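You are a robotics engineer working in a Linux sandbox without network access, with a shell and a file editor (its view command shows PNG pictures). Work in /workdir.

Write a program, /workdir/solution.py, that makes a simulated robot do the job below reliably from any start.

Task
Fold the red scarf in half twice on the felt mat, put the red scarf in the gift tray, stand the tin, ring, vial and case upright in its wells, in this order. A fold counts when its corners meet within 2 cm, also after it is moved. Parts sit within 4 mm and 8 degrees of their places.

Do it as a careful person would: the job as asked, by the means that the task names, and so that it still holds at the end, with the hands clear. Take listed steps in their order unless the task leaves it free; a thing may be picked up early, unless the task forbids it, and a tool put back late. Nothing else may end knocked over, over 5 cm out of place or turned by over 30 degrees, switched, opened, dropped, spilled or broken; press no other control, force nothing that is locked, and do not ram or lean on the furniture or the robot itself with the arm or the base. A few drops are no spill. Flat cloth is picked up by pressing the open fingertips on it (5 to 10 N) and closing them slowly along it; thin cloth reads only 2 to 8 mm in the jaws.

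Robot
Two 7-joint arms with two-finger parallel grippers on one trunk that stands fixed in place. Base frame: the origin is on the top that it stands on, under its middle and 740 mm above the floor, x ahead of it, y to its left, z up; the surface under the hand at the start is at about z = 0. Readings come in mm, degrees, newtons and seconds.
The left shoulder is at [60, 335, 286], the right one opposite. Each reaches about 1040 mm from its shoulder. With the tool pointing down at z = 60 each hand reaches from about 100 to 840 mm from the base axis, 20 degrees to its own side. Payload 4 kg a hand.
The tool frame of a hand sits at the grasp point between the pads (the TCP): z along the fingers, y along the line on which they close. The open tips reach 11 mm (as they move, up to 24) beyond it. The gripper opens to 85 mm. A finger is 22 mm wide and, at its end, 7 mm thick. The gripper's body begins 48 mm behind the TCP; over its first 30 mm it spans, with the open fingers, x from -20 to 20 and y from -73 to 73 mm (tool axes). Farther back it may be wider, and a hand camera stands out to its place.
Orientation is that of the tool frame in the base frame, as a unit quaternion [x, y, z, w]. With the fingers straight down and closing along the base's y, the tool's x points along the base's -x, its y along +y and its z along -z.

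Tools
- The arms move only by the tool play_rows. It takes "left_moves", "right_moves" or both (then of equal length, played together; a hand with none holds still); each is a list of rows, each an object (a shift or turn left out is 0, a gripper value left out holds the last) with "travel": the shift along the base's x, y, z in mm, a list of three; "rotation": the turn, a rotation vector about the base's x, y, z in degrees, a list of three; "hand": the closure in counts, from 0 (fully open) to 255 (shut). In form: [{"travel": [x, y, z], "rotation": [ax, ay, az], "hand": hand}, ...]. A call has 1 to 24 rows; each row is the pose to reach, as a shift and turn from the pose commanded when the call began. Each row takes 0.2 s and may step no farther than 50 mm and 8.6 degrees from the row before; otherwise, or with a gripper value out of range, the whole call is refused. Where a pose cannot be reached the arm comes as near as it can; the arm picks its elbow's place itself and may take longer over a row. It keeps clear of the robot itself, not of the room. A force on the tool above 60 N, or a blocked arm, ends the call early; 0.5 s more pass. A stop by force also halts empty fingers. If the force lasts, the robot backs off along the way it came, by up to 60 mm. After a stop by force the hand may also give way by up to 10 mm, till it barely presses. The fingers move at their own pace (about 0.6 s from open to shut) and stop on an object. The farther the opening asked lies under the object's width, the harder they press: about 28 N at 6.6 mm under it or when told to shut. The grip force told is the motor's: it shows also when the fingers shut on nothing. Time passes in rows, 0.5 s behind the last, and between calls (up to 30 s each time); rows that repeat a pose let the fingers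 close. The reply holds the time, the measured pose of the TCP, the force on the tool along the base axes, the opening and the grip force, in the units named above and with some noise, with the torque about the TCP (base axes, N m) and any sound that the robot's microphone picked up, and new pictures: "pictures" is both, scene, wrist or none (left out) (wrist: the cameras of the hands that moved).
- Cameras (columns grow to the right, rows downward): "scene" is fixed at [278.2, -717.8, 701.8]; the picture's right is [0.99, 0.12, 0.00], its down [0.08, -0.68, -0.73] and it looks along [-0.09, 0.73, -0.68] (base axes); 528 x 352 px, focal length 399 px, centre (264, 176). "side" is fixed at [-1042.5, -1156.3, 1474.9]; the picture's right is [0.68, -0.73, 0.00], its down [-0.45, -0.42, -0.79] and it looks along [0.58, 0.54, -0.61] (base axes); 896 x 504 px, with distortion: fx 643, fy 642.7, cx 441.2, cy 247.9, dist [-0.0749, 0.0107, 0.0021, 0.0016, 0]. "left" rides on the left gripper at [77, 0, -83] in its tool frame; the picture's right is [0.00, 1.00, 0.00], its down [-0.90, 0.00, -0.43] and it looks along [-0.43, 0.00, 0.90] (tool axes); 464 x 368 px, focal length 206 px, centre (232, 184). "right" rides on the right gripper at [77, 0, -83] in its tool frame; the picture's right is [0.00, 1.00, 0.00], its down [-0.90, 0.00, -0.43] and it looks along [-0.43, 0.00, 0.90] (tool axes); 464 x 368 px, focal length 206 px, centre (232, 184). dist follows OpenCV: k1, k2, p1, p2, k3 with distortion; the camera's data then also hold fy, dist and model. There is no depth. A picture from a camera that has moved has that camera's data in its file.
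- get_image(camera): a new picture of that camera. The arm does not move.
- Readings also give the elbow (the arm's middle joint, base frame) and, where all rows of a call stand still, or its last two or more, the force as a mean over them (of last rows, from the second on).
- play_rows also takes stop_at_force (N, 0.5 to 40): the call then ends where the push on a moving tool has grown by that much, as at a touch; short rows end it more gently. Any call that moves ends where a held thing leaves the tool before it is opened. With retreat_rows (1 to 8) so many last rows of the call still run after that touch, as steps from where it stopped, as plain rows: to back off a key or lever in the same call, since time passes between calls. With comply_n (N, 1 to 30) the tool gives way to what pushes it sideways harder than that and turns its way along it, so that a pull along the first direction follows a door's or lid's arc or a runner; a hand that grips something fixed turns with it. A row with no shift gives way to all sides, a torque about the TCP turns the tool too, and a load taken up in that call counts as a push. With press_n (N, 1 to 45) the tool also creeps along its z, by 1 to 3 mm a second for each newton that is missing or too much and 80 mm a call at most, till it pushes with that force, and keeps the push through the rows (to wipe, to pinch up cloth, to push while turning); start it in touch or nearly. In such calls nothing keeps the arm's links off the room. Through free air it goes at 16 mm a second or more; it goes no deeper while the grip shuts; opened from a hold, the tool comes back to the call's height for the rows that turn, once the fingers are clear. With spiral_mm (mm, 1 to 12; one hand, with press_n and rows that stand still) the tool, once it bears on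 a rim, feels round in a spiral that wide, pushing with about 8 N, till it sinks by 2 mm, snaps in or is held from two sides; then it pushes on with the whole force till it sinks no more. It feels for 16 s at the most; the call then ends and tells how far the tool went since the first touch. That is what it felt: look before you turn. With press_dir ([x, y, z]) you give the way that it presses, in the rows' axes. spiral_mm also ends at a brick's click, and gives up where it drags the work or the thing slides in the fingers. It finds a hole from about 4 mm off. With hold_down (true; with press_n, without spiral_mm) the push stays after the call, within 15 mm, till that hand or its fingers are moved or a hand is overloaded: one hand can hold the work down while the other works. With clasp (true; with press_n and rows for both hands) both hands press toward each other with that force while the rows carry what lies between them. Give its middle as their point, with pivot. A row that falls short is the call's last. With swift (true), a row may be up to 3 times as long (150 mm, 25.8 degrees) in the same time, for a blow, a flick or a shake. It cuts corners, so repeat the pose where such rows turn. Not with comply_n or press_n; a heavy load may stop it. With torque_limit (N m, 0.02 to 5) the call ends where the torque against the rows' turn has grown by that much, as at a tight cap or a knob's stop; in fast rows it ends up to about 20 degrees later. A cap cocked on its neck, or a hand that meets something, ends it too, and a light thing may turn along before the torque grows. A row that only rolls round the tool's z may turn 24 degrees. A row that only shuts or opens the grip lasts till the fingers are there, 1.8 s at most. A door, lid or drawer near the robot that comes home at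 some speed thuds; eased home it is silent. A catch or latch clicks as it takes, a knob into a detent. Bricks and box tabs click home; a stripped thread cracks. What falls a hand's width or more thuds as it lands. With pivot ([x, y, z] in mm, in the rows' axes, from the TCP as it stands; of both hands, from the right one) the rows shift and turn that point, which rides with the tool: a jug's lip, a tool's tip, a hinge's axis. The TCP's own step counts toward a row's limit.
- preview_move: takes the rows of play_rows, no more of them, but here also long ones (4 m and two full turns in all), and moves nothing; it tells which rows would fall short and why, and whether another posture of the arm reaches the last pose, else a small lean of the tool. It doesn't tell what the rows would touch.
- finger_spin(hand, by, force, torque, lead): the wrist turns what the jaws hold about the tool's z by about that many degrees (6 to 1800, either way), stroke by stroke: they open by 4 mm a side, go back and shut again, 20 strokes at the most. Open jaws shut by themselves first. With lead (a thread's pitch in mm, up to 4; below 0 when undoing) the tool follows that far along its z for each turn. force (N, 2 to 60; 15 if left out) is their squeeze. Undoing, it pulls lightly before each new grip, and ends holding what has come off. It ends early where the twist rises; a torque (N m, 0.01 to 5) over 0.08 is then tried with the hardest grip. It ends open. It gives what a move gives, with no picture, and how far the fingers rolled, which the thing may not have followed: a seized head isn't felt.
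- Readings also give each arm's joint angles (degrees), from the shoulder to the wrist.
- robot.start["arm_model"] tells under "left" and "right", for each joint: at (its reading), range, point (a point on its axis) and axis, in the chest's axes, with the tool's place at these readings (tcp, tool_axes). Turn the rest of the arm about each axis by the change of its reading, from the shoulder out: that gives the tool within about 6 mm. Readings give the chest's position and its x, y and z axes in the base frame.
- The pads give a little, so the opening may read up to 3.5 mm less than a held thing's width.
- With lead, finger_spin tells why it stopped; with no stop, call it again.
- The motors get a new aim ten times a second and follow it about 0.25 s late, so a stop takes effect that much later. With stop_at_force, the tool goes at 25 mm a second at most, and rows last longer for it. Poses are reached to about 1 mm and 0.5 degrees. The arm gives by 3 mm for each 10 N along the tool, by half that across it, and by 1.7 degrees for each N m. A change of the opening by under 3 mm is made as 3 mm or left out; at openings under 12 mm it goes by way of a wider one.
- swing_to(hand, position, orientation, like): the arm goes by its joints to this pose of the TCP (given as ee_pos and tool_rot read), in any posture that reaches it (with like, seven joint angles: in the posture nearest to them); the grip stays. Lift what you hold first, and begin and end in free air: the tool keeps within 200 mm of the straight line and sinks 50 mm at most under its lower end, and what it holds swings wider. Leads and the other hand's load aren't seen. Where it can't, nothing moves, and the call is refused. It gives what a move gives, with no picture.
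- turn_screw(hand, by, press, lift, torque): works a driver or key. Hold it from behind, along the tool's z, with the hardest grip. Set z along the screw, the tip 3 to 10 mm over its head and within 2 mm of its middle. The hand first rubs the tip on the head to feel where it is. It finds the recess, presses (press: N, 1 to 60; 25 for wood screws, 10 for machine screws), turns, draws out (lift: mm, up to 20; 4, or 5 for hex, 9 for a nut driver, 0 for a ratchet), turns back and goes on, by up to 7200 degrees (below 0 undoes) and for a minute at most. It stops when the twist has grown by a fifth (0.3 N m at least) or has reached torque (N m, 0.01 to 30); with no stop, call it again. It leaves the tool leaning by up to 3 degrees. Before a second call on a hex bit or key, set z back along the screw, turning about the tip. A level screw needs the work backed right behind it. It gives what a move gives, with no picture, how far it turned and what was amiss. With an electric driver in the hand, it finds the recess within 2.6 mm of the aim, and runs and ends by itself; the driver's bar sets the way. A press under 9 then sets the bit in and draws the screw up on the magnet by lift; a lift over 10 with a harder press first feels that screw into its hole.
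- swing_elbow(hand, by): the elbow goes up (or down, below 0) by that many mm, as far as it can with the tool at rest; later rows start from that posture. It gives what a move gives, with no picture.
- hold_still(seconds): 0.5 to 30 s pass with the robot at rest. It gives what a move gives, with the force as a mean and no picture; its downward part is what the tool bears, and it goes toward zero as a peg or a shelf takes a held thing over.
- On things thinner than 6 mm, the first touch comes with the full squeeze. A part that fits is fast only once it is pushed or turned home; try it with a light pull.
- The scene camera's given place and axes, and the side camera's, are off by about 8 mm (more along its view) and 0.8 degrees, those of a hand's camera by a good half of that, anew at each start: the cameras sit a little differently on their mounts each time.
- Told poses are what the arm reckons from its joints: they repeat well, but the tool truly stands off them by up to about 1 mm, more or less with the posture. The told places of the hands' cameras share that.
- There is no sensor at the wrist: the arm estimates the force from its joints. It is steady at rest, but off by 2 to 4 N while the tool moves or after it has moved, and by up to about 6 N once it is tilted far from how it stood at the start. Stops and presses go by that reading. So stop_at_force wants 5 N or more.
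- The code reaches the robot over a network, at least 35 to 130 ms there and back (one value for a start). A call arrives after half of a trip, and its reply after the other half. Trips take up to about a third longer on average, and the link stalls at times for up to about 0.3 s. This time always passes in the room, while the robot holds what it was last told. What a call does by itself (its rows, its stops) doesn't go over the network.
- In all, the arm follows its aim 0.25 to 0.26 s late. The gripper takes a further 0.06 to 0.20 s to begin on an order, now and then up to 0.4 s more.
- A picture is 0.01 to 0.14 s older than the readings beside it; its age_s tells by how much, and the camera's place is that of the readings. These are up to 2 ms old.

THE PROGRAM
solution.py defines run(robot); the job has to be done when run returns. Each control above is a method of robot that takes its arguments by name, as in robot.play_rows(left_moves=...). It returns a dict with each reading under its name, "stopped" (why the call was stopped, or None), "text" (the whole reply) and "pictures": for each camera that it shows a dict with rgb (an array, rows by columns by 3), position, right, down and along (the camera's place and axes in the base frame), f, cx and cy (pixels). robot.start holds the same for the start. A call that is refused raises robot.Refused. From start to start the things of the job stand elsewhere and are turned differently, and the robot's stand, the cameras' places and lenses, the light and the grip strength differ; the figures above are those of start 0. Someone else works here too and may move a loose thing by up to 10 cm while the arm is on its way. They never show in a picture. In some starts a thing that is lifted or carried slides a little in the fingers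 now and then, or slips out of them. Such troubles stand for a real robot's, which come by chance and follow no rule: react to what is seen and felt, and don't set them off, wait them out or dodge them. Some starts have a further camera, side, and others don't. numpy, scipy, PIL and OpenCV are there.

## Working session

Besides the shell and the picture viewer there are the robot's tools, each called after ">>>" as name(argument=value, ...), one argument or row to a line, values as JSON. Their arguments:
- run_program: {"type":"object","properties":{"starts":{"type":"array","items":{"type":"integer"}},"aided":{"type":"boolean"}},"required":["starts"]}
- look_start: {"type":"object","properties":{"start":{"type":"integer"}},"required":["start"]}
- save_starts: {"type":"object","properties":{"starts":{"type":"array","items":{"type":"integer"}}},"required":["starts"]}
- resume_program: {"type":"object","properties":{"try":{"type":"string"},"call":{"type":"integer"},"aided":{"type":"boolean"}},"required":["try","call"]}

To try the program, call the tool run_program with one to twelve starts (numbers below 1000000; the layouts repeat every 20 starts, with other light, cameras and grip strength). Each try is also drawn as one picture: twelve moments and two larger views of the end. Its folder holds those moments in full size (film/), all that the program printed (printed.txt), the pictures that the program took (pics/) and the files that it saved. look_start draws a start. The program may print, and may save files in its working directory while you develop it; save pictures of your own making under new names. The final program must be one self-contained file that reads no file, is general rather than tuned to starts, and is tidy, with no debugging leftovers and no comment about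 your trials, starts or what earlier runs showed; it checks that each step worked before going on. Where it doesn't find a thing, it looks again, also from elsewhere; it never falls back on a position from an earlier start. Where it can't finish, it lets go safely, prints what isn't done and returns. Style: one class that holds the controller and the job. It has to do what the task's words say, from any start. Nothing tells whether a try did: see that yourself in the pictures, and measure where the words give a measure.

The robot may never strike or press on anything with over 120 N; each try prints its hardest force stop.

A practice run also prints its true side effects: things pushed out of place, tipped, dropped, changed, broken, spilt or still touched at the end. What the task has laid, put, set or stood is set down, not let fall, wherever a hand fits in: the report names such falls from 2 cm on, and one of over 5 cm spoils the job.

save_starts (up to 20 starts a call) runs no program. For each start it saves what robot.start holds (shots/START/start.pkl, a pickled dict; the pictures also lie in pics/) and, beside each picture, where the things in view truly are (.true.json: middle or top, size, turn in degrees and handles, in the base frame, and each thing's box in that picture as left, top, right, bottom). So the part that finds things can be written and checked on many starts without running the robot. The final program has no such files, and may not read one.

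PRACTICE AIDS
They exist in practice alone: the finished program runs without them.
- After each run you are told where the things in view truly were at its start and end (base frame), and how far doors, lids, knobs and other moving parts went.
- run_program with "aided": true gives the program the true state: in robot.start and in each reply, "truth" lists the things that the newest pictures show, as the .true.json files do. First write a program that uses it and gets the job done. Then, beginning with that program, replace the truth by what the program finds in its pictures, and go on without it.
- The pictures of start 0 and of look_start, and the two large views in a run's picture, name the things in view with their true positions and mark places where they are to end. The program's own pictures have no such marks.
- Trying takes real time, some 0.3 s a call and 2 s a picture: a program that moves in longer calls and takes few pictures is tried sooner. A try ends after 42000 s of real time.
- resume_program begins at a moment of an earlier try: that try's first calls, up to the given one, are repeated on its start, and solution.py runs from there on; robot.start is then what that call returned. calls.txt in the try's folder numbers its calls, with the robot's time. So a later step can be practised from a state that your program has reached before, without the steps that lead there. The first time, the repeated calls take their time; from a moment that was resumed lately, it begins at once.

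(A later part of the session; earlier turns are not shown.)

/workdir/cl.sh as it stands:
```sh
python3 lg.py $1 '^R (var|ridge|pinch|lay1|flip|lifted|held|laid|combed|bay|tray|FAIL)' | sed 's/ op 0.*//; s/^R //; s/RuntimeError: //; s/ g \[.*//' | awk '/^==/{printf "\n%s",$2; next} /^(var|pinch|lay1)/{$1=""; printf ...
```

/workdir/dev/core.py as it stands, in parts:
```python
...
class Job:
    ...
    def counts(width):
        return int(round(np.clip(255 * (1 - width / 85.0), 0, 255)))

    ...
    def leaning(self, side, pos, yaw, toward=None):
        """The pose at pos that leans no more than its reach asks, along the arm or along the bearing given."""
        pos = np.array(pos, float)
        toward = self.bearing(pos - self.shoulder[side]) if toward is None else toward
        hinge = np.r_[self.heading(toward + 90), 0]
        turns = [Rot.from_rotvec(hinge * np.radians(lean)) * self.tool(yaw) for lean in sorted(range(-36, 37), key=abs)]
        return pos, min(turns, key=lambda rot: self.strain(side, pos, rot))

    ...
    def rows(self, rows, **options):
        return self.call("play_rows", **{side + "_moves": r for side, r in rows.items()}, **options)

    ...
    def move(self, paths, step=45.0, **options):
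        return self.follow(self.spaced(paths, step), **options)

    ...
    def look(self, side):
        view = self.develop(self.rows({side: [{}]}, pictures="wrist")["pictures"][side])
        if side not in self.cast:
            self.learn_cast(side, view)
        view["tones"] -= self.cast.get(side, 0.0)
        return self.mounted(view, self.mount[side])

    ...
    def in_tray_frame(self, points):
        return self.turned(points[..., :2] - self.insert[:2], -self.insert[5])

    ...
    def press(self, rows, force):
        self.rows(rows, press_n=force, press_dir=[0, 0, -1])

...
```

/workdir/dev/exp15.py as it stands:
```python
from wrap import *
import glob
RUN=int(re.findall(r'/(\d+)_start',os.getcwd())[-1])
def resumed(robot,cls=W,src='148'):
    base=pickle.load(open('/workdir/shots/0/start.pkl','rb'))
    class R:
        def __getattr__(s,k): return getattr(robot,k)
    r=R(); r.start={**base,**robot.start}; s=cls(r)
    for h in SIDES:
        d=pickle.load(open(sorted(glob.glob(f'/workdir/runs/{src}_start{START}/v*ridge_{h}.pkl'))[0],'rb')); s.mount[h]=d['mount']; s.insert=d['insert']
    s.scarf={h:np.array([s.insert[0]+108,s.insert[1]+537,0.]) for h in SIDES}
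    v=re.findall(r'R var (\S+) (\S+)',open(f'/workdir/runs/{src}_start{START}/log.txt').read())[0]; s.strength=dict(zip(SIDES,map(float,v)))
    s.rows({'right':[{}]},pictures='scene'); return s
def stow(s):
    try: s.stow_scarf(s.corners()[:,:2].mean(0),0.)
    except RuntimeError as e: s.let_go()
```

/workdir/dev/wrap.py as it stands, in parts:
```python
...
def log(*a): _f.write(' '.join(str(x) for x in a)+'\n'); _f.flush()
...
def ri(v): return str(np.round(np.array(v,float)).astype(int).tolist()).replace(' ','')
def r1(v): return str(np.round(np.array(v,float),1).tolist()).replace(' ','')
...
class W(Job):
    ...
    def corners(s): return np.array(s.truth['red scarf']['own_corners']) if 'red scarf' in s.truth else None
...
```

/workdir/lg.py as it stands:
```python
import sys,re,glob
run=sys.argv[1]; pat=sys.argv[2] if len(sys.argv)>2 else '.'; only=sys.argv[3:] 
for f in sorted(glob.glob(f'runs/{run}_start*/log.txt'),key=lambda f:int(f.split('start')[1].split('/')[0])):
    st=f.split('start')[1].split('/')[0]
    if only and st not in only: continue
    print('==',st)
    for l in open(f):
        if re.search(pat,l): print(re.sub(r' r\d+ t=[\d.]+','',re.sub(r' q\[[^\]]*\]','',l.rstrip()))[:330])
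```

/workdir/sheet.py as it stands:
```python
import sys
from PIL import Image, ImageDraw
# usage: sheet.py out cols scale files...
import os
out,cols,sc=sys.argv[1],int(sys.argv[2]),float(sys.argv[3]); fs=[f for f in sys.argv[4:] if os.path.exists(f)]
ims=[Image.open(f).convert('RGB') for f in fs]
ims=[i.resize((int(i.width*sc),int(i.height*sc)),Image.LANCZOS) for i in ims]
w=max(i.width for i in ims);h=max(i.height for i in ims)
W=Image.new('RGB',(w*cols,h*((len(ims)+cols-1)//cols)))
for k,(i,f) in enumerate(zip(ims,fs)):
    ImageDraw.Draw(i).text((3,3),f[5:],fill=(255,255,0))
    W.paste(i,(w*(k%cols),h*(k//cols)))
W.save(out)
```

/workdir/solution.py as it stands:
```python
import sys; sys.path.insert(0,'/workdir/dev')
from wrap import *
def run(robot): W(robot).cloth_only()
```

>>> run_program(
  starts=[85,100,102,104,106,108,109,111,113,115,116,119],
  aided=true,
)

```text
start 85: the program ran to its end; ended at 219 s after 101 calls; force stops 1, the hardest at 63 N; side effects: none; picture: runs/200_start85/film.png
truly, at the start (base frame, mm): red scarf middle [400.0, 353.0, 3.0], its own corners [[220.0, 533.0, 3.0], [220.0, 173.0, 3.0], [580.0, 173.0, 3.0], [580.0, 533.0, 3.0]], 100% lying open; felt mat top [460.0, 373.0, 3.0], turned 90.0 degrees; gift tray top [292.0, -37.0, 4.0], turned 90.0 degrees; hair pin tin middle [571.0, -369.0, 13.0], turned -5.0 degrees; wooden scarf ring middle [125.0, -100.0, 13.0], turned -146.0 degrees; glitter vial middle [258.0, -361.0, 21.0], turned -35.0 degrees; brooch case middle [419.0, -350.0, 15.0], turned 14.0 degrees; small wicker basket middle [527.0, -110.0, 20.0], turned -92.0 degrees; gift tray middle [292.0, -77.0, 15.0], turned -90.0 degrees; bare hair stick middle [232.0, -446.0,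 22.0], turned -90.0 degrees; bare hair stick middle [232.0, -484.0, 22.0], turned -90.0 degrees; stick rest middle [210.0, -485.0, 11.0], turned -90.0 degrees
truly, at the end (base frame, mm): red scarf middle [282.0, -26.0, 14.0], its own corners [[207.0, -82.0, 16.0], [210.0, -80.0, 11.0], [208.0, -89.0, 11.0], [213.0, -74.0, 15.0]], 17% lying open; felt mat top [460.0, 373.0, 3.0], turned 90.0 degrees; gift tray top [292.0, -37.0, 4.0], turned 90.0 degrees; hair pin tin middle [571.0, -369.0, 13.0], turned -5.0 degrees; wooden scarf ring middle [125.0, -100.0, 13.0], turned -146.0 degrees; glitter vial middle [258.0, -361.0, 21.0], turned -35.0 degrees; brooch case middle [419.0, -350.0, 15.0], turned 14.0 degrees; gift tray middle [292.0, -77.0, 15.0], turned -90.0 degrees; small wicker basket middle [528.0, -111.0, 20.0], turned -93.0 degrees; folded teal t-shirt middle [345.0, 768.0, 31.0], turned -89.0 degrees; folded teal t-shirt middle [355.0, 772.0, 10.0], turned -91.0 degrees

start 100: the program ran to its end; ended at 180 s after 82 calls; force stops 0; side effects: none; picture: runs/200_start100/film.png
truly, at the start (base frame, mm): red scarf middle [400.0, 353.0, 3.0], its own corners [[220.0, 533.0, 3.0], [220.0, 173.0, 3.0], [580.0, 173.0, 3.0], [580.0, 533.0, 3.0]], 100% lying open; felt mat top [460.0, 373.0, 3.0], turned 90.0 degrees; gift tray top [292.0, -37.0, 4.0], turned 90.0 degrees; hair pin tin middle [81.0, -224.0, 13.0], turned -163.0 degrees; wooden scarf ring middle [187.0, -309.0, 13.0], turned 4.0 degrees; glitter vial middle [101.0, -143.0, 21.0], turned -26.0 degrees; brooch case middle [392.0, -306.0, 15.0], turned -133.0 degrees; small wicker basket middle [504.0, -78.0, 20.0], turned -91.0 degrees; gift tray middle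 [292.0, -77.0, 15.0], turned -90.0 degrees
truly, at the end (base frame, mm): red scarf middle [288.0, -45.0, 12.0], its own corners [[227.0, -130.0, 20.0], [213.0, -126.0, 5.0], [212.0, -127.0, 6.0], [210.0, -117.0, 7.0]], 20% lying open; felt mat top [460.0, 373.0, 3.0], turned 90.0 degrees; gift tray top [292.0, -37.0, 4.0], turned 90.0 degrees; hair pin tin middle [81.0, -224.0, 13.0], turned -163.0 degrees; wooden scarf ring middle [187.0, -309.0, 13.0], turned 4.0 degrees; glitter vial middle [101.0, -143.0, 21.0], turned -26.0 degrees; brooch case middle [392.0, -306.0, 15.0], turned -133.0 degrees; gift tray middle [292.0, -77.0, 15.0], turned -90.0 degrees; small wicker basket middle [505.0, -70.0, 20.0], turned -92.0 degrees; folded teal t-shirt middle [345.0, 768.0, 31.0], turned -89.0 degrees; folded teal t-shirt middle [355.0, 772.0, 10.0], turned -91.0 degrees

start 102: the program ran to its end; ended at 179 s after 80 calls; force stops 0; side effects: none; picture: runs/200_start102/film.png
truly, at the start (base frame, mm): red scarf middle [400.0, 153.0, 3.0], its own corners [[220.0, 333.0, 3.0], [220.0, -27.0, 3.0], [580.0, -27.0, 3.0], [580.0, 333.0, 3.0]], 100% lying open; felt mat top [460.0, 173.0, 3.0], turned 90.0 degrees; gift tray top [292.0, -237.0, 4.0], turned 90.0 degrees; hair pin tin middle [545.0, -533.0, 13.0], turned -57.0 degrees; wooden scarf ring middle [162.0, -542.0, 13.0], turned -142.0 degrees; glitter vial middle [370.0, -502.0, 21.0], turned 82.0 degrees; brooch case middle [302.0, -531.0, 15.0], turned -171.0 degrees; bare hair stick middle [232.0, -646.0, 22.0], turned -90.0 degrees; gift tray middle [292.0, -277.0, 15.0], turned -90.0 degrees; bare hair stick middle [232.0, -684.0, 22.0], turned -90.0 degrees;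 stick rest middle [210.0, -685.0, 11.0], turned -90.0 degrees; bare hair stick middle [232.0, -722.0, 22.0], turned -90.0 degrees; small wicker basket middle [531.0, -291.0, 20.0], turned -88.0 degrees
truly, at the end (base frame, mm): red scarf middle [296.0, -242.0, 14.0], its own corners [[234.0, -329.0, 19.0], [221.0, -323.0, 23.0], [221.0, -322.0, 27.0], [229.0, -319.0, 19.0]], 21% lying open; felt mat top [460.0, 173.0, 3.0], turned 90.0 degrees; gift tray top [292.0, -237.0, 4.0], turned 90.0 degrees; hair pin tin middle [545.0, -533.0, 13.0], turned -57.0 degrees; wooden scarf ring middle [162.0, -542.0, 13.0], turned -142.0 degrees; glitter vial middle [370.0, -502.0, 21.0], turned 82.0 degrees; brooch case middle [302.0, -531.0, 15.0], turned -171.0 degrees; gift tray middle [292.0, -277.0, 15.0], turned -90.0 degrees; small wicker basket middle [533.0, -285.0, 20.0], turned -89.0 degrees; folded teal t-shirt middle [345.0, 568.0, 31.0], turned -89.0 degrees; folded teal t-shirt middle [355.0, 572.0, 10.0], turned -91.0 degrees

start 104: the program ran to its end; ended at 172 s after 81 calls; force stops 0; side effects: none; picture: runs/200_start104/film.png
truly, at the start (base frame, mm): red scarf middle [400.0, 53.0, 3.0], its own corners [[220.0, 233.0, 3.0], [220.0, -127.0, 3.0], [580.0, -127.0, 3.0], [580.0, 233.0, 3.0]], 100% lying open; felt mat top [460.0, 73.0, 3.0], turned 90.0 degrees; gift tray top [292.0, -337.0, 4.0], turned 90.0 degrees; hair pin tin middle [566.0, -609.0, 13.0], turned 148.0 degrees; wooden scarf ring middle [144.0, -638.0, 13.0], turned 179.0 degrees; glitter vial middle [202.0, -559.0, 21.0], turned -104.0 degrees; brooch case middle [487.0, -625.0, 15.0], turned 161.0 degrees; bare hair stick middle [232.0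, -784.0, 22.0], turned -90.0 degrees; bare hair stick middle [232.0, -746.0, 22.0], turned -90.0 degrees; bare hair stick middle [232.0, -822.0, 22.0], turned -90.0 degrees; stick rest middle [210.0, -785.0, 11.0], turned -90.0 degrees; pearl bead middle [210.0, -930.0, 11.0], turned -90.0 degrees; pearl bead middle [260.0, -930.0, 11.0], turned -90.0 degrees; spacer bead middle [160.0, -930.0, 8.0], turned -90.0 degrees; bead tray middle [210.0, -1030.0, 5.0], turned -90.0 degrees; small wicker basket middle [498.0, -390.0, 20.0], turned -91.0 degrees
truly, at the end (base frame, mm): red scarf middle [281.0, -341.0, 14.0], its own corners [[210.0, -423.0, 36.0], [204.0, -414.0, 11.0], [204.0, -421.0, 20.0], [203.0, -413.0, 25.0]], 19% lying open; felt mat top [460.0, 73.0, 3.0], turned 90.0 degrees; gift tray top [292.0, -337.0, 4.0], turned 90.0 degrees; hair pin tin middle [566.0, -609.0, 13.0], turned 148.0 degrees; wooden scarf ring middle [144.0, -638.0, 13.0], turned 179.0 degrees; glitter vial middle [202.0, -559.0, 21.0], turned -104.0 degrees; brooch case middle [487.0, -625.0, 15.0], turned 161.0 degrees; gift tray middle [292.0, -377.0, 15.0], turned -90.0 degrees; small wicker basket middle [498.0, -390.0, 20.0], turned -91.0 degrees; folded teal t-shirt middle [345.0, 468.0, 31.0], turned -89.0 degrees; folded teal t-shirt middle [355.0, 472.0, 10.0], turned -91.0 degrees

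start 106: the program ran to its end; ended at 181 s after 82 calls; force stops 0; side effects: none; picture: runs/200_start106/film.png
truly, at the start (base frame, mm): red scarf middle [400.0, -47.0, 3.0], its own corners [[220.0, 133.0, 3.0], [220.0, -227.0, 3.0], [580.0, -227.0, 3.0], [580.0, 133.0, 3.0]], 100% lying open; felt mat top [460.0, -27.0, 3.0], turned 90.0 degrees; gift tray top [292.0, -438.0, 4.0], turned 90.0 degrees; hair pin tin middle [269.0, -767.0, 13.0], turned 86.0 degrees; wooden scarf ring middle [412.0, -722.0, 13.0], turned 141.0 degrees; glitter vial middle [91.0, -730.0, 21.0], turned -140.0 degrees; brooch case middle [123.0, -661.0, 15.0], turned 90.0 degrees; bare hair stick middle [232.0, -847.0, 22.0], turned -90.0 degrees; bare hair stick middle [232.0, -885.0, 22.0], turned -90.0 degrees; stick rest middle [210.0, -885.0, 11.0], turned -90.0 degrees; bare hair stick middle [232.0, -923.0, 22.0], turned -90.0 degrees; gift tray middle [292.0, -478.0, 15.0], turned -90.0 degrees
truly, at the end (base frame, mm): red scarf middle [290.0, -441.0, 12.0], its own corners [[234.0, -528.0, 27.0], [216.0, -516.0, 20.0], [214.0, -515.0, 26.0], [223.0, -516.0, 22.0]], 20% lying open; felt mat top [460.0, -27.0, 3.0], turned 90.0 degrees; gift tray top [292.0, -438.0, 4.0], turned 90.0 degrees; hair pin tin middle [269.0, -767.0, 13.0], turned 86.0 degrees; wooden scarf ring middle [412.0, -722.0, 13.0], turned 141.0 degrees; glitter vial middle [91.0, -730.0, 21.0], turned -140.0 degrees; brooch case middle [123.0, -661.0, 15.0], turned 90.0 degrees; gift tray middle [292.0, -478.0, 15.0], turned -90.0 degrees; small wicker basket middle [496.0, -487.0, 20.0], turned -90.0 degrees; folded teal t-shirt middle [345.0, 368.0, 31.0], turned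 -89.0 degrees; folded teal t-shirt middle [355.0, 372.0, 10.0], turned -91.0 degrees

start 108: the program ran to its end; ended at 178 s after 80 calls; force stops 0; side effects: none; picture: runs/200_start108/film.png
truly, at the start (base frame, mm): red scarf middle [400.0, 353.0, 3.0], its own corners [[220.0, 533.0, 3.0], [220.0, 173.0, 3.0], [580.0, 173.0, 3.0], [580.0, 533.0, 3.0]], 100% lying open; felt mat top [460.0, 373.0, 3.0], turned 90.0 degrees; gift tray top [292.0, -37.0, 4.0], turned 90.0 degrees; hair pin tin middle [267.0, -333.0, 13.0], turned -120.0 degrees; wooden scarf ring middle [85.0, -215.0, 13.0], turned -64.0 degrees; glitter vial middle [419.0, -371.0, 21.0], turned 118.0 degrees; brooch case middle [506.0, -316.0, 15.0], turned 105.0 degrees; small wicker basket middle [502.0, -87.0, 20.0], turned -92.0 degrees; gift tray middle [292.0, -77.0, 15.0], turned -90.0 degrees; bare hair stick middle [232.0, -446.0, 22.0], turned -90.0 degrees
truly, at the end (base frame, mm): red scarf middle [300.0, -39.0, 12.0], its own corners [[234.0, -127.0, 15.0], [227.0, -117.0, 4.0], [230.0, -122.0, 8.0], [228.0, -116.0, 9.0]], 21% lying open; felt mat top [460.0, 373.0, 3.0], turned 90.0 degrees; gift tray top [292.0, -37.0, 4.0], turned 90.0 degrees; hair pin tin middle [267.0, -333.0, 13.0], turned -120.0 degrees; wooden scarf ring middle [85.0, -215.0, 13.0], turned -64.0 degrees; glitter vial middle [419.0, -371.0, 21.0], turned 118.0 degrees; brooch case middle [506.0, -316.0, 15.0], turned 105.0 degrees; gift tray middle [292.0, -77.0, 15.0], turned -90.0 degrees; small wicker basket middle [503.0, -84.0, 20.0], turned -93.0 degrees; folded teal t-shirt middle [345.0, 768.0, 31.0], turned -89.0 degrees; folded teal t-shirt middle [355.0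, 772.0, 10.0], turned -91.0 degrees

start 109: the program ran to its end; ended at 180 s after 81 calls; force stops 0; side effects: none; picture: runs/200_start109/film.png
truly, at the start (base frame, mm): red scarf middle [350.0, -97.0, 3.0], its own corners [[170.0, 83.0, 3.0], [170.0, -277.0, 3.0], [530.0, -277.0, 3.0], [530.0, 83.0, 3.0]], 100% lying open; felt mat top [410.0, -77.0, 3.0], turned 90.0 degrees; gift tray top [242.0, -487.0, 4.0], turned 90.0 degrees; hair pin tin middle [11.0, -748.0, 13.0], turned 102.0 degrees; wooden scarf ring middle [230.0, -786.0, 13.0], turned 177.0 degrees; glitter vial middle [86.0, -677.0, 21.0], turned -39.0 degrees; brooch case middle [464.0, -746.0, 15.0], turned -91.0 degrees; small wicker basket middle [462.0, -536.0, 20.0], turned -96.0 degrees; gift tray middle [242.0, -527.0, 15.0], turned -90.0 degrees
truly, at the end (base frame, mm): red scarf middle [239.0, -493.0, 11.0], its own corners [[162.0, -577.0, 23.0], [160.0, -562.0, 4.0], [166.0, -577.0, 8.0], [161.0, -563.0, 14.0]], 20% lying open; felt mat top [410.0, -77.0, 3.0], turned 90.0 degrees; gift tray top [242.0, -487.0, 4.0], turned 90.0 degrees; hair pin tin middle [11.0, -748.0, 13.0], turned 102.0 degrees; wooden scarf ring middle [230.0, -786.0, 13.0], turned 177.0 degrees; glitter vial middle [86.0, -677.0, 21.0], turned -39.0 degrees; brooch case middle [464.0, -746.0, 15.0], turned -91.0 degrees; gift tray middle [242.0, -527.0, 15.0], turned -90.0 degrees; small wicker basket middle [462.0, -536.0, 20.0], turned -96.0 degrees; folded teal t-shirt middle [295.0, 318.0, 31.0], turned -89.0 degrees; folded teal t-shirt middle [305.0, 322.0, 10.0], turned -91.0 degrees; teal t-shirt middle [598.0, 402.0, 40.0], its own corners (two of the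 hem, then the upper outer ends) [[519.0, 397.0, 9.0], [591.0, 406.0, 9.0], [647.0, 304.0, 9.0], [543.0, 479.0, 9.0]], the middle of its top edge [682.0, 380.0, 13.0], 20% lying open; wicker basket middle [595.0, 393.0, 45.0], turned -90.0 degrees

start 111: the program ran to its end; ended at 178 s after 81 calls; force stops 0; side effects: none; picture: runs/200_start111/film.png
truly, at the start (base frame, mm): red scarf middle [400.0, 53.0, 3.0], its own corners [[220.0, 233.0, 3.0], [220.0, -127.0, 3.0], [580.0, -127.0, 3.0], [580.0, 233.0, 3.0]], 100% lying open; felt mat top [460.0, 73.0, 3.0], turned 90.0 degrees; gift tray top [292.0, -337.0, 4.0], turned 90.0 degrees; hair pin tin middle [389.0, -616.0, 13.0], turned -72.0 degrees; wooden scarf ring middle [167.0, -580.0, 13.0], turned 93.0 degrees; glitter vial middle [100.0, -637.0, 21.0], turned 35.0 degrees; brooch case middle [513.0, -626.0, 15.0], turned 39.0 degrees; gift tray middle [292.0, -377.0, 15.0], turned -90.0 degrees; small wicker basket middle [522.0, -391.0, 20.0], turned -99.0 degrees; bare hair stick middle [232.0, -746.0, 22.0], turned -90.0 degrees
truly, at the end (base frame, mm): red scarf middle [283.0, -342.0, 13.0], its own corners [[219.0, -422.0, 16.0], [215.0, -423.0, 9.0], [206.0, -426.0, 13.0], [218.0, -420.0, 16.0]], 20% lying open; felt mat top [460.0, 73.0, 3.0], turned 90.0 degrees; gift tray top [292.0, -337.0, 4.0], turned 90.0 degrees; hair pin tin middle [389.0, -616.0, 13.0], turned -72.0 degrees; wooden scarf ring middle [167.0, -580.0, 13.0], turned 93.0 degrees; glitter vial middle [100.0, -637.0, 21.0], turned 35.0 degrees; brooch case middle [513.0, -626.0, 15.0], turned 39.0 degrees; gift tray middle [292.0, -377.0, 15.0], turned -90.0 degrees; small wicker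 basket middle [522.0, -391.0, 20.0], turned -99.0 degrees; folded teal t-shirt middle [345.0, 468.0, 31.0], turned -89.0 degrees; folded teal t-shirt middle [355.0, 472.0, 10.0], turned -91.0 degrees

start 113: the program ran to its end; ended at 181 s after 83 calls; force stops 0; side effects: none; picture: runs/200_start113/film.png
truly, at the start (base frame, mm): red scarf middle [400.0, 53.0, 3.0], its own corners [[220.0, 233.0, 3.0], [220.0, -127.0, 3.0], [580.0, -127.0, 3.0], [580.0, 233.0, 3.0]], 100% lying open; felt mat top [460.0, 73.0, 3.0], turned 90.0 degrees; gift tray top [292.0, -337.0, 4.0], turned 90.0 degrees; hair pin tin middle [490.0, -626.0, 13.0], turned -103.0 degrees; wooden scarf ring middle [248.0, -629.0, 13.0], turned 62.0 degrees; glitter vial middle [131.0, -597.0, 21.0], turned -55.0 degrees; brooch case middle [358.0, -616.0, 15.0], turned -176.0 degrees; bare hair stick middle [232.0, -784.0, 22.0], turned -90.0 degrees; bare hair stick middle [232.0, -746.0, 22.0], turned -90.0 degrees; bare hair stick middle [232.0, -822.0, 22.0], turned -90.0 degrees; stick rest middle [210.0, -785.0, 11.0], turned -90.0 degrees; pearl bead middle [210.0, -930.0, 11.0], turned -90.0 degrees; pearl bead middle [260.0, -930.0, 11.0], turned -90.0 degrees; spacer bead middle [160.0, -930.0, 8.0], turned -90.0 degrees; bead tray middle [210.0, -1030.0, 5.0], turned -90.0 degrees; gift tray middle [292.0, -377.0, 15.0], turned -90.0 degrees
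truly, at the end (base frame, mm): red scarf middle [313.0, -343.0, 18.0], its own corners [[237.0, -419.0, 17.0], [374.0, -468.0, 20.0], [222.0, -422.0, 9.0], [222.0, -402.0, 28.0]], 25% lying open; felt mat top [460.0, 73.0, 3.0], turned 90.0 degrees; gift tray top [292.0, -337.0, 4.0], turned 90.0 degrees; hair pin tin middle [490.0, -626.0, 13.0], turned -103.0 degrees; wooden scarf ring middle [248.0, -629.0, 13.0], turned 62.0 degrees; glitter vial middle [131.0, -597.0, 21.0], turned -55.0 degrees; brooch case middle [358.0, -616.0, 15.0], turned -176.0 degrees; gift tray middle [292.0, -377.0, 15.0], turned -90.0 degrees; small wicker basket middle [560.0, -394.0, 20.0], turned -97.0 degrees; folded teal t-shirt middle [345.0, 468.0, 31.0], turned -89.0 degrees; folded teal t-shirt middle [355.0, 472.0, 10.0], turned -91.0 degrees
the scarf does not lie inside the tray's bay

start 115: the program ran to its end; ended at 173 s after 81 calls; force stops 0; side effects: none; picture: runs/200_start115/film.png
truly, at the start (base frame, mm): red scarf middle [350.0, 3.0, 3.0], its own corners [[170.0, 183.0, 3.0], [170.0, -177.0, 3.0], [530.0, -177.0, 3.0], [530.0, 183.0, 3.0]], 100% lying open; felt mat top [410.0, 23.0, 3.0], turned 90.0 degrees; gift tray top [242.0, -388.0, 4.0], turned 90.0 degrees; hair pin tin middle [44.0, -629.0, 13.0], turned 74.0 degrees; wooden scarf ring middle [260.0, -647.0, 13.0], turned -21.0 degrees; glitter vial middle [366.0, -710.0, 21.0], turned 144.0 degrees; brooch case middle [429.0, -690.0, 15.0], turned -3.0 degrees; bare hair stick middle [182.0, -797.0, 22.0], turned -90.0 degrees; bare hair stick middle [182.0, -835.0, 22.0], turned -90.0 degrees; bare hair stick middle [182.0, -873.0, 22.0], turned -90.0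 degrees; stick rest middle [160.0, -835.0, 11.0], turned -90.0 degrees; pearl bead middle [210.0, -980.0, 11.0], turned -90.0 degrees; pearl bead middle [160.0, -980.0, 11.0], turned -90.0 degrees; spacer bead middle [110.0, -980.0, 8.0], turned -90.0 degrees; bead tray middle [160.0, -1080.0, 5.0], turned -90.0 degrees; gift tray middle [242.0, -428.0, 15.0], turned -90.0 degrees
truly, at the end (base frame, mm): red scarf middle [241.0, -395.0, 12.0], its own corners [[164.0, -474.0, 36.0], [174.0, -469.0, 9.0], [169.0, -475.0, 17.0], [172.0, -470.0, 16.0]], 20% lying open; felt mat top [410.0, 23.0, 3.0], turned 90.0 degrees; gift tray top [242.0, -388.0, 4.0], turned 90.0 degrees; hair pin tin middle [44.0, -629.0, 13.0], turned 74.0 degrees; wooden scarf ring middle [260.0, -647.0, 13.0], turned -21.0 degrees; glitter vial middle [366.0, -710.0, 21.0], turned 144.0 degrees; brooch case middle [429.0, -690.0, 15.0], turned -3.0 degrees; gift tray middle [242.0, -428.0, 15.0], turned -90.0 degrees; small wicker basket middle [490.0, -453.0, 20.0], turned -93.0 degrees; folded teal t-shirt middle [295.0, 418.0, 31.0], turned -89.0 degrees; folded teal t-shirt middle [305.0, 422.0, 10.0], turned -91.0 degrees; teal t-shirt middle [598.0, 502.0, 40.0], its own corners (two of the hem, then the upper outer ends) [[519.0, 497.0, 9.0], [591.0, 506.0, 9.0], [647.0, 403.0, 9.0], [543.0, 579.0, 9.0]], the middle of its top edge [682.0, 479.0, 13.0], 20% lying open; wicker basket middle [595.0, 492.0, 45.0], turned -90.0 degrees

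start 116: the program ran to its end; ended at 181 s after 80 calls; force stops 0; side effects: none; picture: runs/200_start116/film.png
truly, at the start (base frame, mm): red scarf middle [400.0, 303.0, 3.0], its own corners [[220.0, 483.0, 3.0], [220.0, 123.0, 3.0], [580.0, 123.0, 3.0], [580.0, 483.0, 3.0]], 100% lying open; felt mat top [460.0, 323.0, 3.0], turned 90.0 degrees; gift tray top [292.0, -87.0, 4.0], turned 90.0 degrees; hair pin tin middle [237.0, -346.0, 13.0], turned -85.0 degrees; wooden scarf ring middle [433.0, -378.0, 13.0], turned 1.0 degrees; glitter vial middle [605.0, -348.0, 21.0], turned -138.0 degrees; brooch case middle [329.0, -384.0, 15.0], turned 121.0 degrees; hair stick pattern card middle [619.0, -695.0, 133.0], turned -90.0 degrees; bare hair stick middle [232.0, -496.0, 22.0], turned -90.0 degrees; small wicker basket middle [496.0, -137.0, 20.0], turned -90.0 degrees; bare hair stick middle [232.0, -534.0, 22.0], turned -90.0 degrees; bare hair stick middle [232.0, -572.0, 22.0], turned -90.0 degrees; stick rest middle [210.0, -535.0, 11.0], turned -90.0 degrees; pearl bead middle [260.0, -680.0, 11.0], turned -90.0 degrees
truly, at the end (base frame, mm): red scarf middle [289.0, -92.0, 15.0], its own corners [[233.0, -170.0, 25.0], [214.0, -163.0, 16.0], [221.0, -178.0, 25.0], [241.0, -156.0, 10.0]], 20% lying open; felt mat top [460.0, 323.0, 3.0], turned 90.0 degrees; gift tray top [292.0, -87.0, 4.0], turned 90.0 degrees; hair pin tin middle [237.0, -346.0, 13.0], turned -85.0 degrees; wooden scarf ring middle [433.0, -378.0, 13.0], turned 1.0 degrees; glitter vial middle [605.0, -348.0, 21.0], turned -138.0 degrees; brooch case middle [329.0, -384.0, 15.0], turned 121.0 degrees; gift tray middle [292.0, -127.0, 15.0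], turned -90.0 degrees; small wicker basket middle [489.0, -126.0, 20.0], turned -93.0 degrees; folded teal t-shirt middle [345.0, 718.0, 31.0], turned -89.0 degrees; folded teal t-shirt middle [355.0, 722.0, 10.0], turned -91.0 degrees

start 119: the program ran to its end; ended at 174 s after 81 calls; force stops 0; side effects: none; picture: runs/200_start119/film.png
truly, at the start (base frame, mm): red scarf middle [350.0, 3.0, 3.0], its own corners [[170.0, 183.0, 3.0], [170.0, -177.0, 3.0], [530.0, -177.0, 3.0], [530.0, 183.0, 3.0]], 100% lying open; felt mat top [410.0, 23.0, 3.0], turned 90.0 degrees; gift tray top [242.0, -387.0, 4.0], turned 90.0 degrees; hair pin tin middle [191.0, -636.0, 13.0], turned 131.0 degrees; wooden scarf ring middle [418.0, -670.0, 13.0], turned 155.0 degrees; glitter vial middle [38.0, -625.0, 21.0], turned -22.0 degrees; brooch case middle [319.0, -651.0, 15.0], turned -34.0 degrees; bare hair stick middle [182.0, -796.0, 22.0], turned -90.0 degrees; bare hair stick middle [182.0, -834.0, 22.0], turned -90.0 degrees; stick rest middle [160.0, -835.0, 11.0], turned -90.0 degrees; bare hair stick middle [182.0, -872.0, 22.0], turned -90.0 degrees; gift tray middle [242.0, -427.0, 15.0], turned -90.0 degrees; pearl bead middle [160.0, -980.0, 11.0], turned -90.0 degrees; pearl bead middle [210.0, -980.0, 11.0], turned -90.0 degrees; spacer bead middle [110.0, -980.0, 8.0], turned -90.0 degrees
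truly, at the end (base frame, mm): red scarf middle [242.0, -392.0, 12.0], its own corners [[165.0, -470.0, 24.0], [171.0, -467.0, 16.0], [177.0, -472.0, 17.0], [165.0, -446.0, 24.0]], 20% lying open; felt mat top [410.0, 23.0, 3.0], turned 90.0 degrees; gift tray top [242.0, -387.0, 4.0], turned 90.0 degrees; hair pin tin middle [191.0, -636.0, 13.0], turned 131.0 degrees; wooden scarf ring middle [418.0, -670.0, 13.0], turned 155.0 degrees; glitter vial middle [38.0, -625.0, 21.0], turned -22.0 degrees; brooch case middle [319.0, -651.0, 15.0], turned -34.0 degrees; gift tray middle [242.0, -427.0, 15.0], turned -90.0 degrees; small wicker basket middle [489.0, -452.0, 20.0], turned -83.0 degrees; folded teal t-shirt middle [295.0, 418.0, 31.0], turned -89.0 degrees; folded teal t-shirt middle [305.0, 422.0, 10.0], turned -91.0 degrees; teal t-shirt middle [598.0, 502.0, 40.0], its own corners (two of the hem, then the upper outer ends) [[519.0, 497.0, 9.0], [591.0, 506.0, 9.0], [647.0, 404.0, 9.0], [543.0, 579.0, 9.0]], the middle of its top edge [682.0, 480.0, 13.0], 20% lying open; wicker basket middle [595.0, 493.0, 45.0], turned -90.0 degrees
```

```bash
cd /workdir && sh cl.sh 200
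```

```text
85 31.4 31.3 -5 0; l6.8 r6.1 [1.6, 1.6]; [148,157,158,157] d [-9,7] [-1,6];
   flip [-172,4] [[-7,0],[-2,22],[0,15],[-6,10]] z [4,3,4,4] max 23 top 25
   lifted 0.67 w2.1 [[-37,11],[-2,22],[-1,15],[-31,17]] z [4,3,4,4] max 37 top 107
   flip [-135,2] [[-3,0],[-3,26],[0,20],[-11,9]] z [3,3,3,4] max 26 top 31
   lifted 0.00 w2.8 [[-13,5],[-5,24],[-10,14],[-22,13]] z [19,3,8,24] max 29 top 88
   held [[25,1],[27,15],[32,10],[13,6]] max 19 w 2.8 2.1 mid [-29,58,-30]
   laid [[21,6],[21,14],[30,8],[11,6]] max 19 w 2.8 2.1 mid [51,5,-23]
   combed [[-2,0],[0,1],[-2,-8],[3,8]] z [18,12,13,16] max 17 top 46 bay [-86,70,-79,99]
   tray [[-2,-1],[0,1],[-2,-8],[4,7]] z [16,11,11,15] max 16 top 46
100 19.3 20.6 -5 0; l6.7 r6.0 [1.6, 1.6]; [160,159,159,157] d [3,3] [0,3];
   flip [-177,-7] [[0,5],[-3,11],[-3,8],[-13,-1]] z [5,3,3,4] max 16 top 30
   lifted 0.00 w1.9 [[-5,13],[-2,11],[-4,7],[-13,5]] z [13,12,15,20] max 15 top 114
   held [[29,14],[28,8],[28,4],[20,3]] max 15 w 1.9 1.9 mid [-22,60,-41]
   laid [[30,15],[28,8],[29,3],[20,3]] max 15 w 1.9 1.9 mid [53,-7,-23]
   combed [[15,-4],[-4,-1],[-5,-2],[-6,8]] z [26,5,6,7] max 31 top 41 bay [-79,78,-94,88]
   tray [[12,-5],[-2,-1],[-4,-2],[-6,8]] z [20,5,6,7] max 25 top 40
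102 17.0 17.3 5 0; l5.0 r2.6 [1.5, 1.5]; [146,160,163,151] d [-5,4] [-3,4];
   flip [-177,-7] [[0,4],[-5,14],[-3,11],[-3,6]] z [4,3,4,4] max 11 top 28
   lifted 0.00 w2.0 [[-6,21],[-4,13],[-9,7],[-10,20]] z [10,12,17,12] max 16 top 120
   held [[28,21],[27,11],[25,6],[22,17]] max 16 w 2.0 2.0 mid [-22,63,-40]
   laid [[29,22],[27,11],[25,5],[21,16]] max 17 w 2.0 2.0 mid [56,-1,-23]
   combed [[8,-6],[-6,1],[-6,1],[4,4]] z [18,26,28,20] max 18 top 40 bay [-81,86,-92,92]
   tray [[8,-6],[-5,0],[-5,1],[3,4]] z [19,23,27,19] max 17 top 40
104 19.3 21.6 0 2.5; l5.8 r6.9 [1.7, 1.7]; [163,159,164,160] d [3,0] [-5,-1];
   flip [-174,-3] [[0,3],[-10,11],[-6,10],[-11,0]] z [4,3,4,4] max 13 top 26
   lifted 0.00 w2.0 [[-1,7],[-7,10],[-2,10],[-9,5]] z [22,12,18,23] max 12 top 110
   held [[26,-7],[20,4],[29,0],[21,-8]] max 23 w 2.0 2.5 mid [-21,58,-39]
   laid [[25,-8],[19,4],[28,-1],[19,-5]] max 19 w 2.0 2.0 mid [47,0,-22]
   combed [[12,-5],[-5,3],[-5,-4],[-3,5]] z [44,16,25,33] max 34 top 44 bay [-100,68,-91,93]
   tray [[5,-5],[-1,4],[-1,-3],[-2,5]] z [36,11,20,25] max 27 top 42
106 16.6 17.4 -5 0; l6.8 r8.5 [1.5, 1.5]; [150,163,159,159] d [-9,9] [4,9];
   flip [-173,1] [[1,1],[2,18],[-2,9],[-2,9]] z [5,3,4,4] max 17 top 25
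   lifted 0.00 w2.4 [[-1,14],[0,15],[-10,3],[-9,14]] z [10,8,18,12] max 19 top 114
   held [[30,11],[20,8],[21,-1],[21,9]] max 16 w 2.4 2.0 mid [-20,62,-36]
   laid [[31,11],[18,9],[18,-1],[19,10]] max 18 w 2.4 2.0 mid [54,0,-24]
   combed [[12,-10],[-6,4],[-6,4],[2,2]] z [29,29,36,29] max 24 top 40 bay [-83,83,-92,91]
   tray [[12,-9],[-6,3],[-8,4],[1,3]] z [27,20,26,22] max 24 top 38
108 26.3 26.6 5 0; l5.9 r4.7 [1.6, 1.6]; [156,156,159,159] d [-3,4] [-3,4];
   flip [-171,2] [[-2,1],[-1,23],[1,19],[0,12]] z [4,3,4,4] max 22 top 27
   lifted 0.00 w1.9 [[-8,11],[-4,20],[-10,15],[-13,13]] z [9,5,8,11] max 13 top 111
   held [[31,17],[23,17],[27,18],[20,13]] max 12 w 1.9 1.9 mid [-19,64,-39]
   laid [[31,20],[19,17],[26,18],[19,14]] max 14 w 1.9 1.9 mid [64,2,-24]
   combed [[5,-6],[-3,4],[0,-2],[-2,4]] z [15,4,8,9] max 17 top 41 bay [-72,99,-88,100]
   tray [[4,-6],[-3,4],[0,-2],[-2,4]] z [15,4,8,9] max 16 top 41
109 31.6 27.4 -5 0; l7.8 r6.8 [1.5, 1.5]; [160,158,161,160] d [0,4] [-3,4];
   flip [-172,-4] [[3,0],[1,15],[3,12],[-6,0]] z [4,3,4,4] max 17 top 25
   lifted 0.00 w2.0 [[0,10],[1,14],[3,11],[-9,8]] z [15,13,14,19] max 13 top 109
   held [[27,3],[21,8],[33,8],[19,1]] max 15 w 2.0 2.0 mid [-22,61,-36]
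   laid [[28,4],[15,7],[33,7],[20,1]] max 19 w 2.0 2.0 mid [54,-4,-24]
   combed [[2,-8],[-4,8],[2,-7],[0,6]] z [23,16,17,25] max 18 top 36 bay [-82,83,-92,87]
   tray [[0,-7],[-2,8],[4,-7],[-1,7]] z [23,4,8,14] max 24 top 37
111 20.2 20.4 5 0; l7.8 r6.2 [1.5, 1.5]; [145,160,160,154] d [-9,7] [0,7];
   flip [-170,-7] [[0,2],[-1,11],[-4,2],[-2,8]] z [4,3,4,4] max 10 top 27
   lifted 0.00 w1.9 [[3,6],[8,14],[6,5],[-4,10]] z [26,10,16,18] max 19 top 105
   held [[22,-3],[22,8],[27,-4],[18,3]] max 14 w 1.9 1.9 mid [-26,57,-40]
   laid [[19,1],[19,7],[25,-4],[17,3]] max 14 w 1.9 1.9 mid [48,-2,-22]
   combed [[4,1],[0,0],[-8,-3],[4,3]] z [16,9,14,16] max 14 top 37 bay [-88,73,-89,93]
   tray [[4,1],[0,0],[-8,-3],[4,3]] z [16,9,13,16] max 14 top 37
113 17.3 18.0 0 2.5; l8.6 r5.6 [1.6, 1.6]; [162,157,162,160] d [2,2] [-5,2];
   flip [-167,3] [[0,13],[-3,25],[0,23],[-19,-1]] z [4,3,4,3] max 31 top 31
   lifted 0.00 w1.9 [[-13,22],[4,27],[1,24],[-25,11]] z [5,4,4,11] max 34 top 105
   held [[21,18],[30,17],[25,22],[11,7]] max 25 w 1.9 1.9 mid [-27,61,-39]
   laid [[22,19],[76,-9],[26,14],[9,7]] max 149 w 1.9 1.9 mid [73,-5,-19]
   combed [[-27,9],[110,-40],[-42,6],[-41,26]] z [18,20,10,29] max 165 top 53 bay [-79,153,-135,96]
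   tray [[-27,9],[110,-40],[-42,6],[-42,26]] z [17,20,9,28] max 166 top 53
   FAIL the scarf does not lie inside the tray's bay
115 31.7 30.0 -5 0; l6.1 r7.1 [1.5, 1.5]; [150,161,157,159] d [-9,9] [4,9];
   flip [-173,-1] [[-1,2],[1,21],[-2,11],[-5,6]] z [4,3,4,4] max 19 top 23
   lifted 0.00 w2.1 [[3,9],[3,19],[0,10],[-2,8]] z [21,8,20,23] max 19 top 100
   held [[27,-3],[16,9],[25,-2],[21,-4]] max 17 w 2.1 2.1 mid [-22,60,-39]
   laid [[25,-2],[21,10],[24,-1],[19,4]] max 14 w 2.1 2.1 mid [53,-3,-22]
   combed [[-1,-4],[1,4],[-1,-2],[2,2]] z [36,18,29,26] max 19 top 36 bay [-97,81,-92,88]
   tray [[-6,-2],[4,3],[-1,-3],[2,2]] z [36,9,17,16] max 29 top 36
116 28.8 27.4 0 2.5; l8.3 r5.8 [1.7, 1.7]; [160,157,159,158] d [2,2] [-2,1];
   flip [-170,-6] [[-1,2],[-2,12],[1,10],[-7,39]] z [4,3,4,5] max 37 top 32
   lifted 0.00 w2.0 [[-1,20],[4,14],[5,11],[-15,37]] z [12,11,13,11] max 33 top 110
   held [[26,15],[30,13],[34,8],[12,36]] max 36 w 2.0 2.0 mid [-24,62,-40]
   laid [[21,10],[17,11],[32,8],[8,25]] max 29 w 2.0 2.0 mid [57,-3,-22]
   combed [[5,-3],[-14,3],[-1,-10],[10,11]] z [26,21,30,10] max 31 top 42 bay [-83,78,-93,92]
   tray [[6,-3],[-13,4],[-6,-11],[14,11]] z [25,16,25,10] max 33 top 42
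119 18.1 18.3 0 2.5; l7.8 r5.5 [1.6, 1.6]; [160,157,159,160] d [0,3] [-2,3];
   flip [-168,3] [[-1,5],[-4,19],[-3,16],[-15,0]] z [4,3,4,3] max 22 top 26
   lifted 0.00 w2.3 [[-12,7],[-3,19],[-5,14],[-29,6]] z [13,6,8,26] max 35 top 107
   held [[24,5],[27,16],[29,14],[4,0]] max 29 w 2.3 2.0 mid [-26,64,-35]
   laid [[22,5],[25,14],[29,13],[-1,1]] max 33 w 2.3 2.0 mid [54,2,-24]
   combed [[-1,-4],[-2,-4],[7,-8],[-5,18]] z [28,19,22,30] max 30 top 33 bay [-84,84,-94,83]
   tray [[-4,-6],[2,-3],[8,-8],[-4,18]] z [24,16,17,24] max 29 top 31
```

```bash
cd /workdir; ls runs/200_start115/*.png | tail -4; python3 sheet.py /tmp/s.png 4 1.1 $(for s in 115 104 109 100; do ls runs/200_start$s/v*_pat_right.png runs/200_start$s/v*_stow_scarf_right.png; done); python3 lg.py 200 'release|pat|carry|stow' 115 | cut -c1-300 | tail -14
```

```text
runs/200_start115/v055_outline_from_right.png
runs/200_start115/v063_raise_edge_right.png
runs/200_start115/v076_pat_right.png
runs/200_start115/v081_stow_scarf_right.png
[67 stow_scarf ] l[321.7,-326.0,221.4] F[0,-2,2] w2.1 g40 r[321.2,-442.3,223.8] F[0,2,0] w2.1 g37 S[[323,-468,225],[319,-463,213],[320,-466,223],[322,-463,224]] top227 op0.08
[68 stow_scarf ] l[321.5,-325.6,221.8] F[0,-1,3] w2.1 g40 r[321.2,-441.2,223.9] F[0,2,0] w2.1 g37 S[[323,-468,225],[319,-462,213],[320,-465,223],[322,-462,224]] top227 op0.08
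[69 stow_scarf ] l[198.6,-324.0,36.5] F[-1,-4,-1] w2.1 g40 r[196.0,-446.8,37.2] F[1,3,3] w2.1 g36 S[[197,-471,31],[192,-463,21],[195,-470,30],[196,-463,27]] top42 op0.19
[70 release ] l[198.5,-323.7,36.5] F[0,0,0] w22.0 g0 S[[197,-472,32],[192,-464,22],[195,-470,31],[196,-464,27]] top42 op0.19
[71 release ] l[218.0,-324.5,147.3] F[-1,2,1] w22.0 g0
[72 release ] r[190.8,-456.2,37.2] F[1,1,2] w2.1 g36 S[[192,-481,32],[187,-472,23],[190,-479,31],[191,-473,27]] top43 op0.19
[73 release ] r[190.7,-456.6,37.2] F[1,0,1] w22.0 g0 S[[196,-479,36],[182,-470,23],[187,-476,34],[188,-472,29]] top37 op0.19
[74 release ] r[210.7,-455.9,147.7] F[1,0,1] w22.0 g0 S[[174,-476,36],[176,-469,18],[174,-475,29],[177,-470,26]] top36 op0.2
[76 pat ] r[210.7,-455.9,147.6] F[1,0,1] w22.0 g0
[77 pat ] r[207.4,-453.1,80.5] F[0,-1,3] w0.0 g31
[78 pat ] r[173.0,-468.2,86.1] F[0,1,1] w0.0 g31 S[[164,-474,36],[174,-469,9],[169,-475,17],[172,-470,16]] top36 op0.2
[79 pat ] r[173.0,-468.3,130.0] F[1,0,2] w0.0 g31
[80 stow_scarf ] r[308.0,-407.2,220.0] F[1,0,0] w85.1 g0
[81 stow_scarf ] r[308.0,-407.5,219.6] F[1,0,0] w85.1 g0
```

View /tmp/s.png

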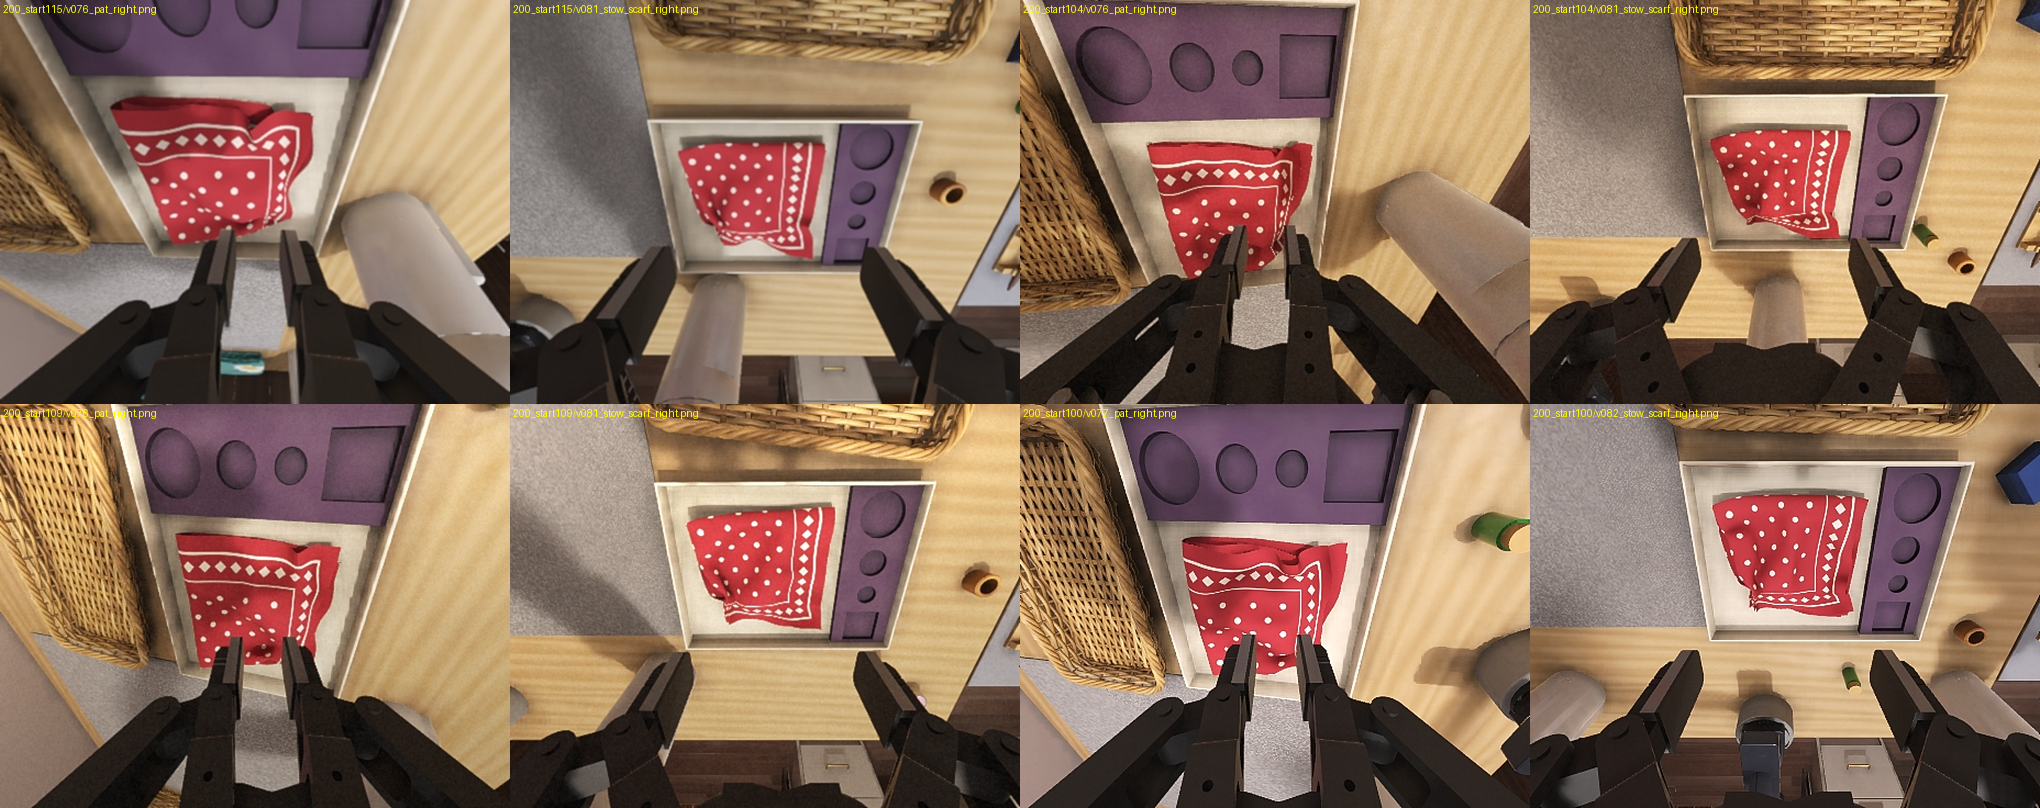

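```bash
cd /workdir && cat > dev/exp19.py <<'EOF'
from exp15 import *
def tips(s,name):
    C=s.corners(); D=max(np.linalg.norm(C[i]-C[j]) for i in range(4) for j in range(i))
    log('R',name,ri(np.c_[C[:,:2]-s.held,C[:,2]]),'max',round(D),'mid',ri(s.in_tray_frame(np.array(s.truth['red scarf']['centre']))-[0,BAY]),'top',s.truth['red scarf']['top_z'],'F',ri(s.now['right_contact_force']))
def spread(s,x,y,z=10.,force=4.,w=70.,yaw=90.,shift=0.,rows=6):
    p=np.r_[s.held+[x,y],z]; _,rot=s.leaning('right',p+24*UP,yaw,toward=90.); f=rot.apply(UP); log('R f',r1(f))
    lift=10*np.linalg.norm(f[:2])*UP
    at=lambda q,wd=0.:(q-s.tip(wd)*f+lift,rot)
    s.move({'right':[at(p+[12,0,45])]},grip=0.); s.move({'right':[at(p+[5,0,20]),at(p)]},step=8.)
    if force: s.press({'right':[{}]*4},force)
    tips(s,'down z%.1f'%((s.pos('right')+24*f-lift)[2]))
    R=[{'hand':s.counts(v),'travel':(f*(24-s.tip(v))+[shift*v/w,0,0]).tolist()} for v in np.linspace(0,w,rows+1)[1:]]
    s.press({'right':R},force) if force else s.rows({'right':R})
    tips(s,'open z%.1f'%((s.pos('right')+s.tip(w)*f-lift)[2]))
    s.move({'right':[s.pos('right')+50*UP]},step=12.); tips(s,'after')
def run(robot):
    s=resumed(robot,src='200'); s.held=(s.pos('right')+24*s.ori('right').apply(UP))[:2]-[20,0]
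    log('R held',ri(s.in_tray_frame(s.held)-[0,BAY]),'f',r1(s.ori('right').apply(UP))); tips(s,'start')
    exec(open('/tmp/variant').read())
    s.move({'right':[s.pos('right')+[20,0,30]]},grip=85.); s.look('right')
EOF
echo "spread(s,8,-3)" > /tmp/variant
printf "import sys; sys.path.insert(0,'/workdir/dev')\nfrom exp19 import *\n" > solution.py; python3 lg.py 200 'park' 115 104 109 100 | grep -v '^\[[0-6]\?[0-9] ' | cut -c1-60
```

```text
== 100
[76 park ] l[349.3,554.7,360.5] F[-1,1,2] w85.1 g0
== 104
[75 park ] l[350.2,334.7,360.0] F[0,2,2] w85.1 g0
== 109
[75 park ] l[349.8,335.1,359.6] F[2,0,0] w84.7 g0
== 115
[75 park ] l[350.4,333.9,360.1] F[-2,-2,-1] w85.1 g0
```

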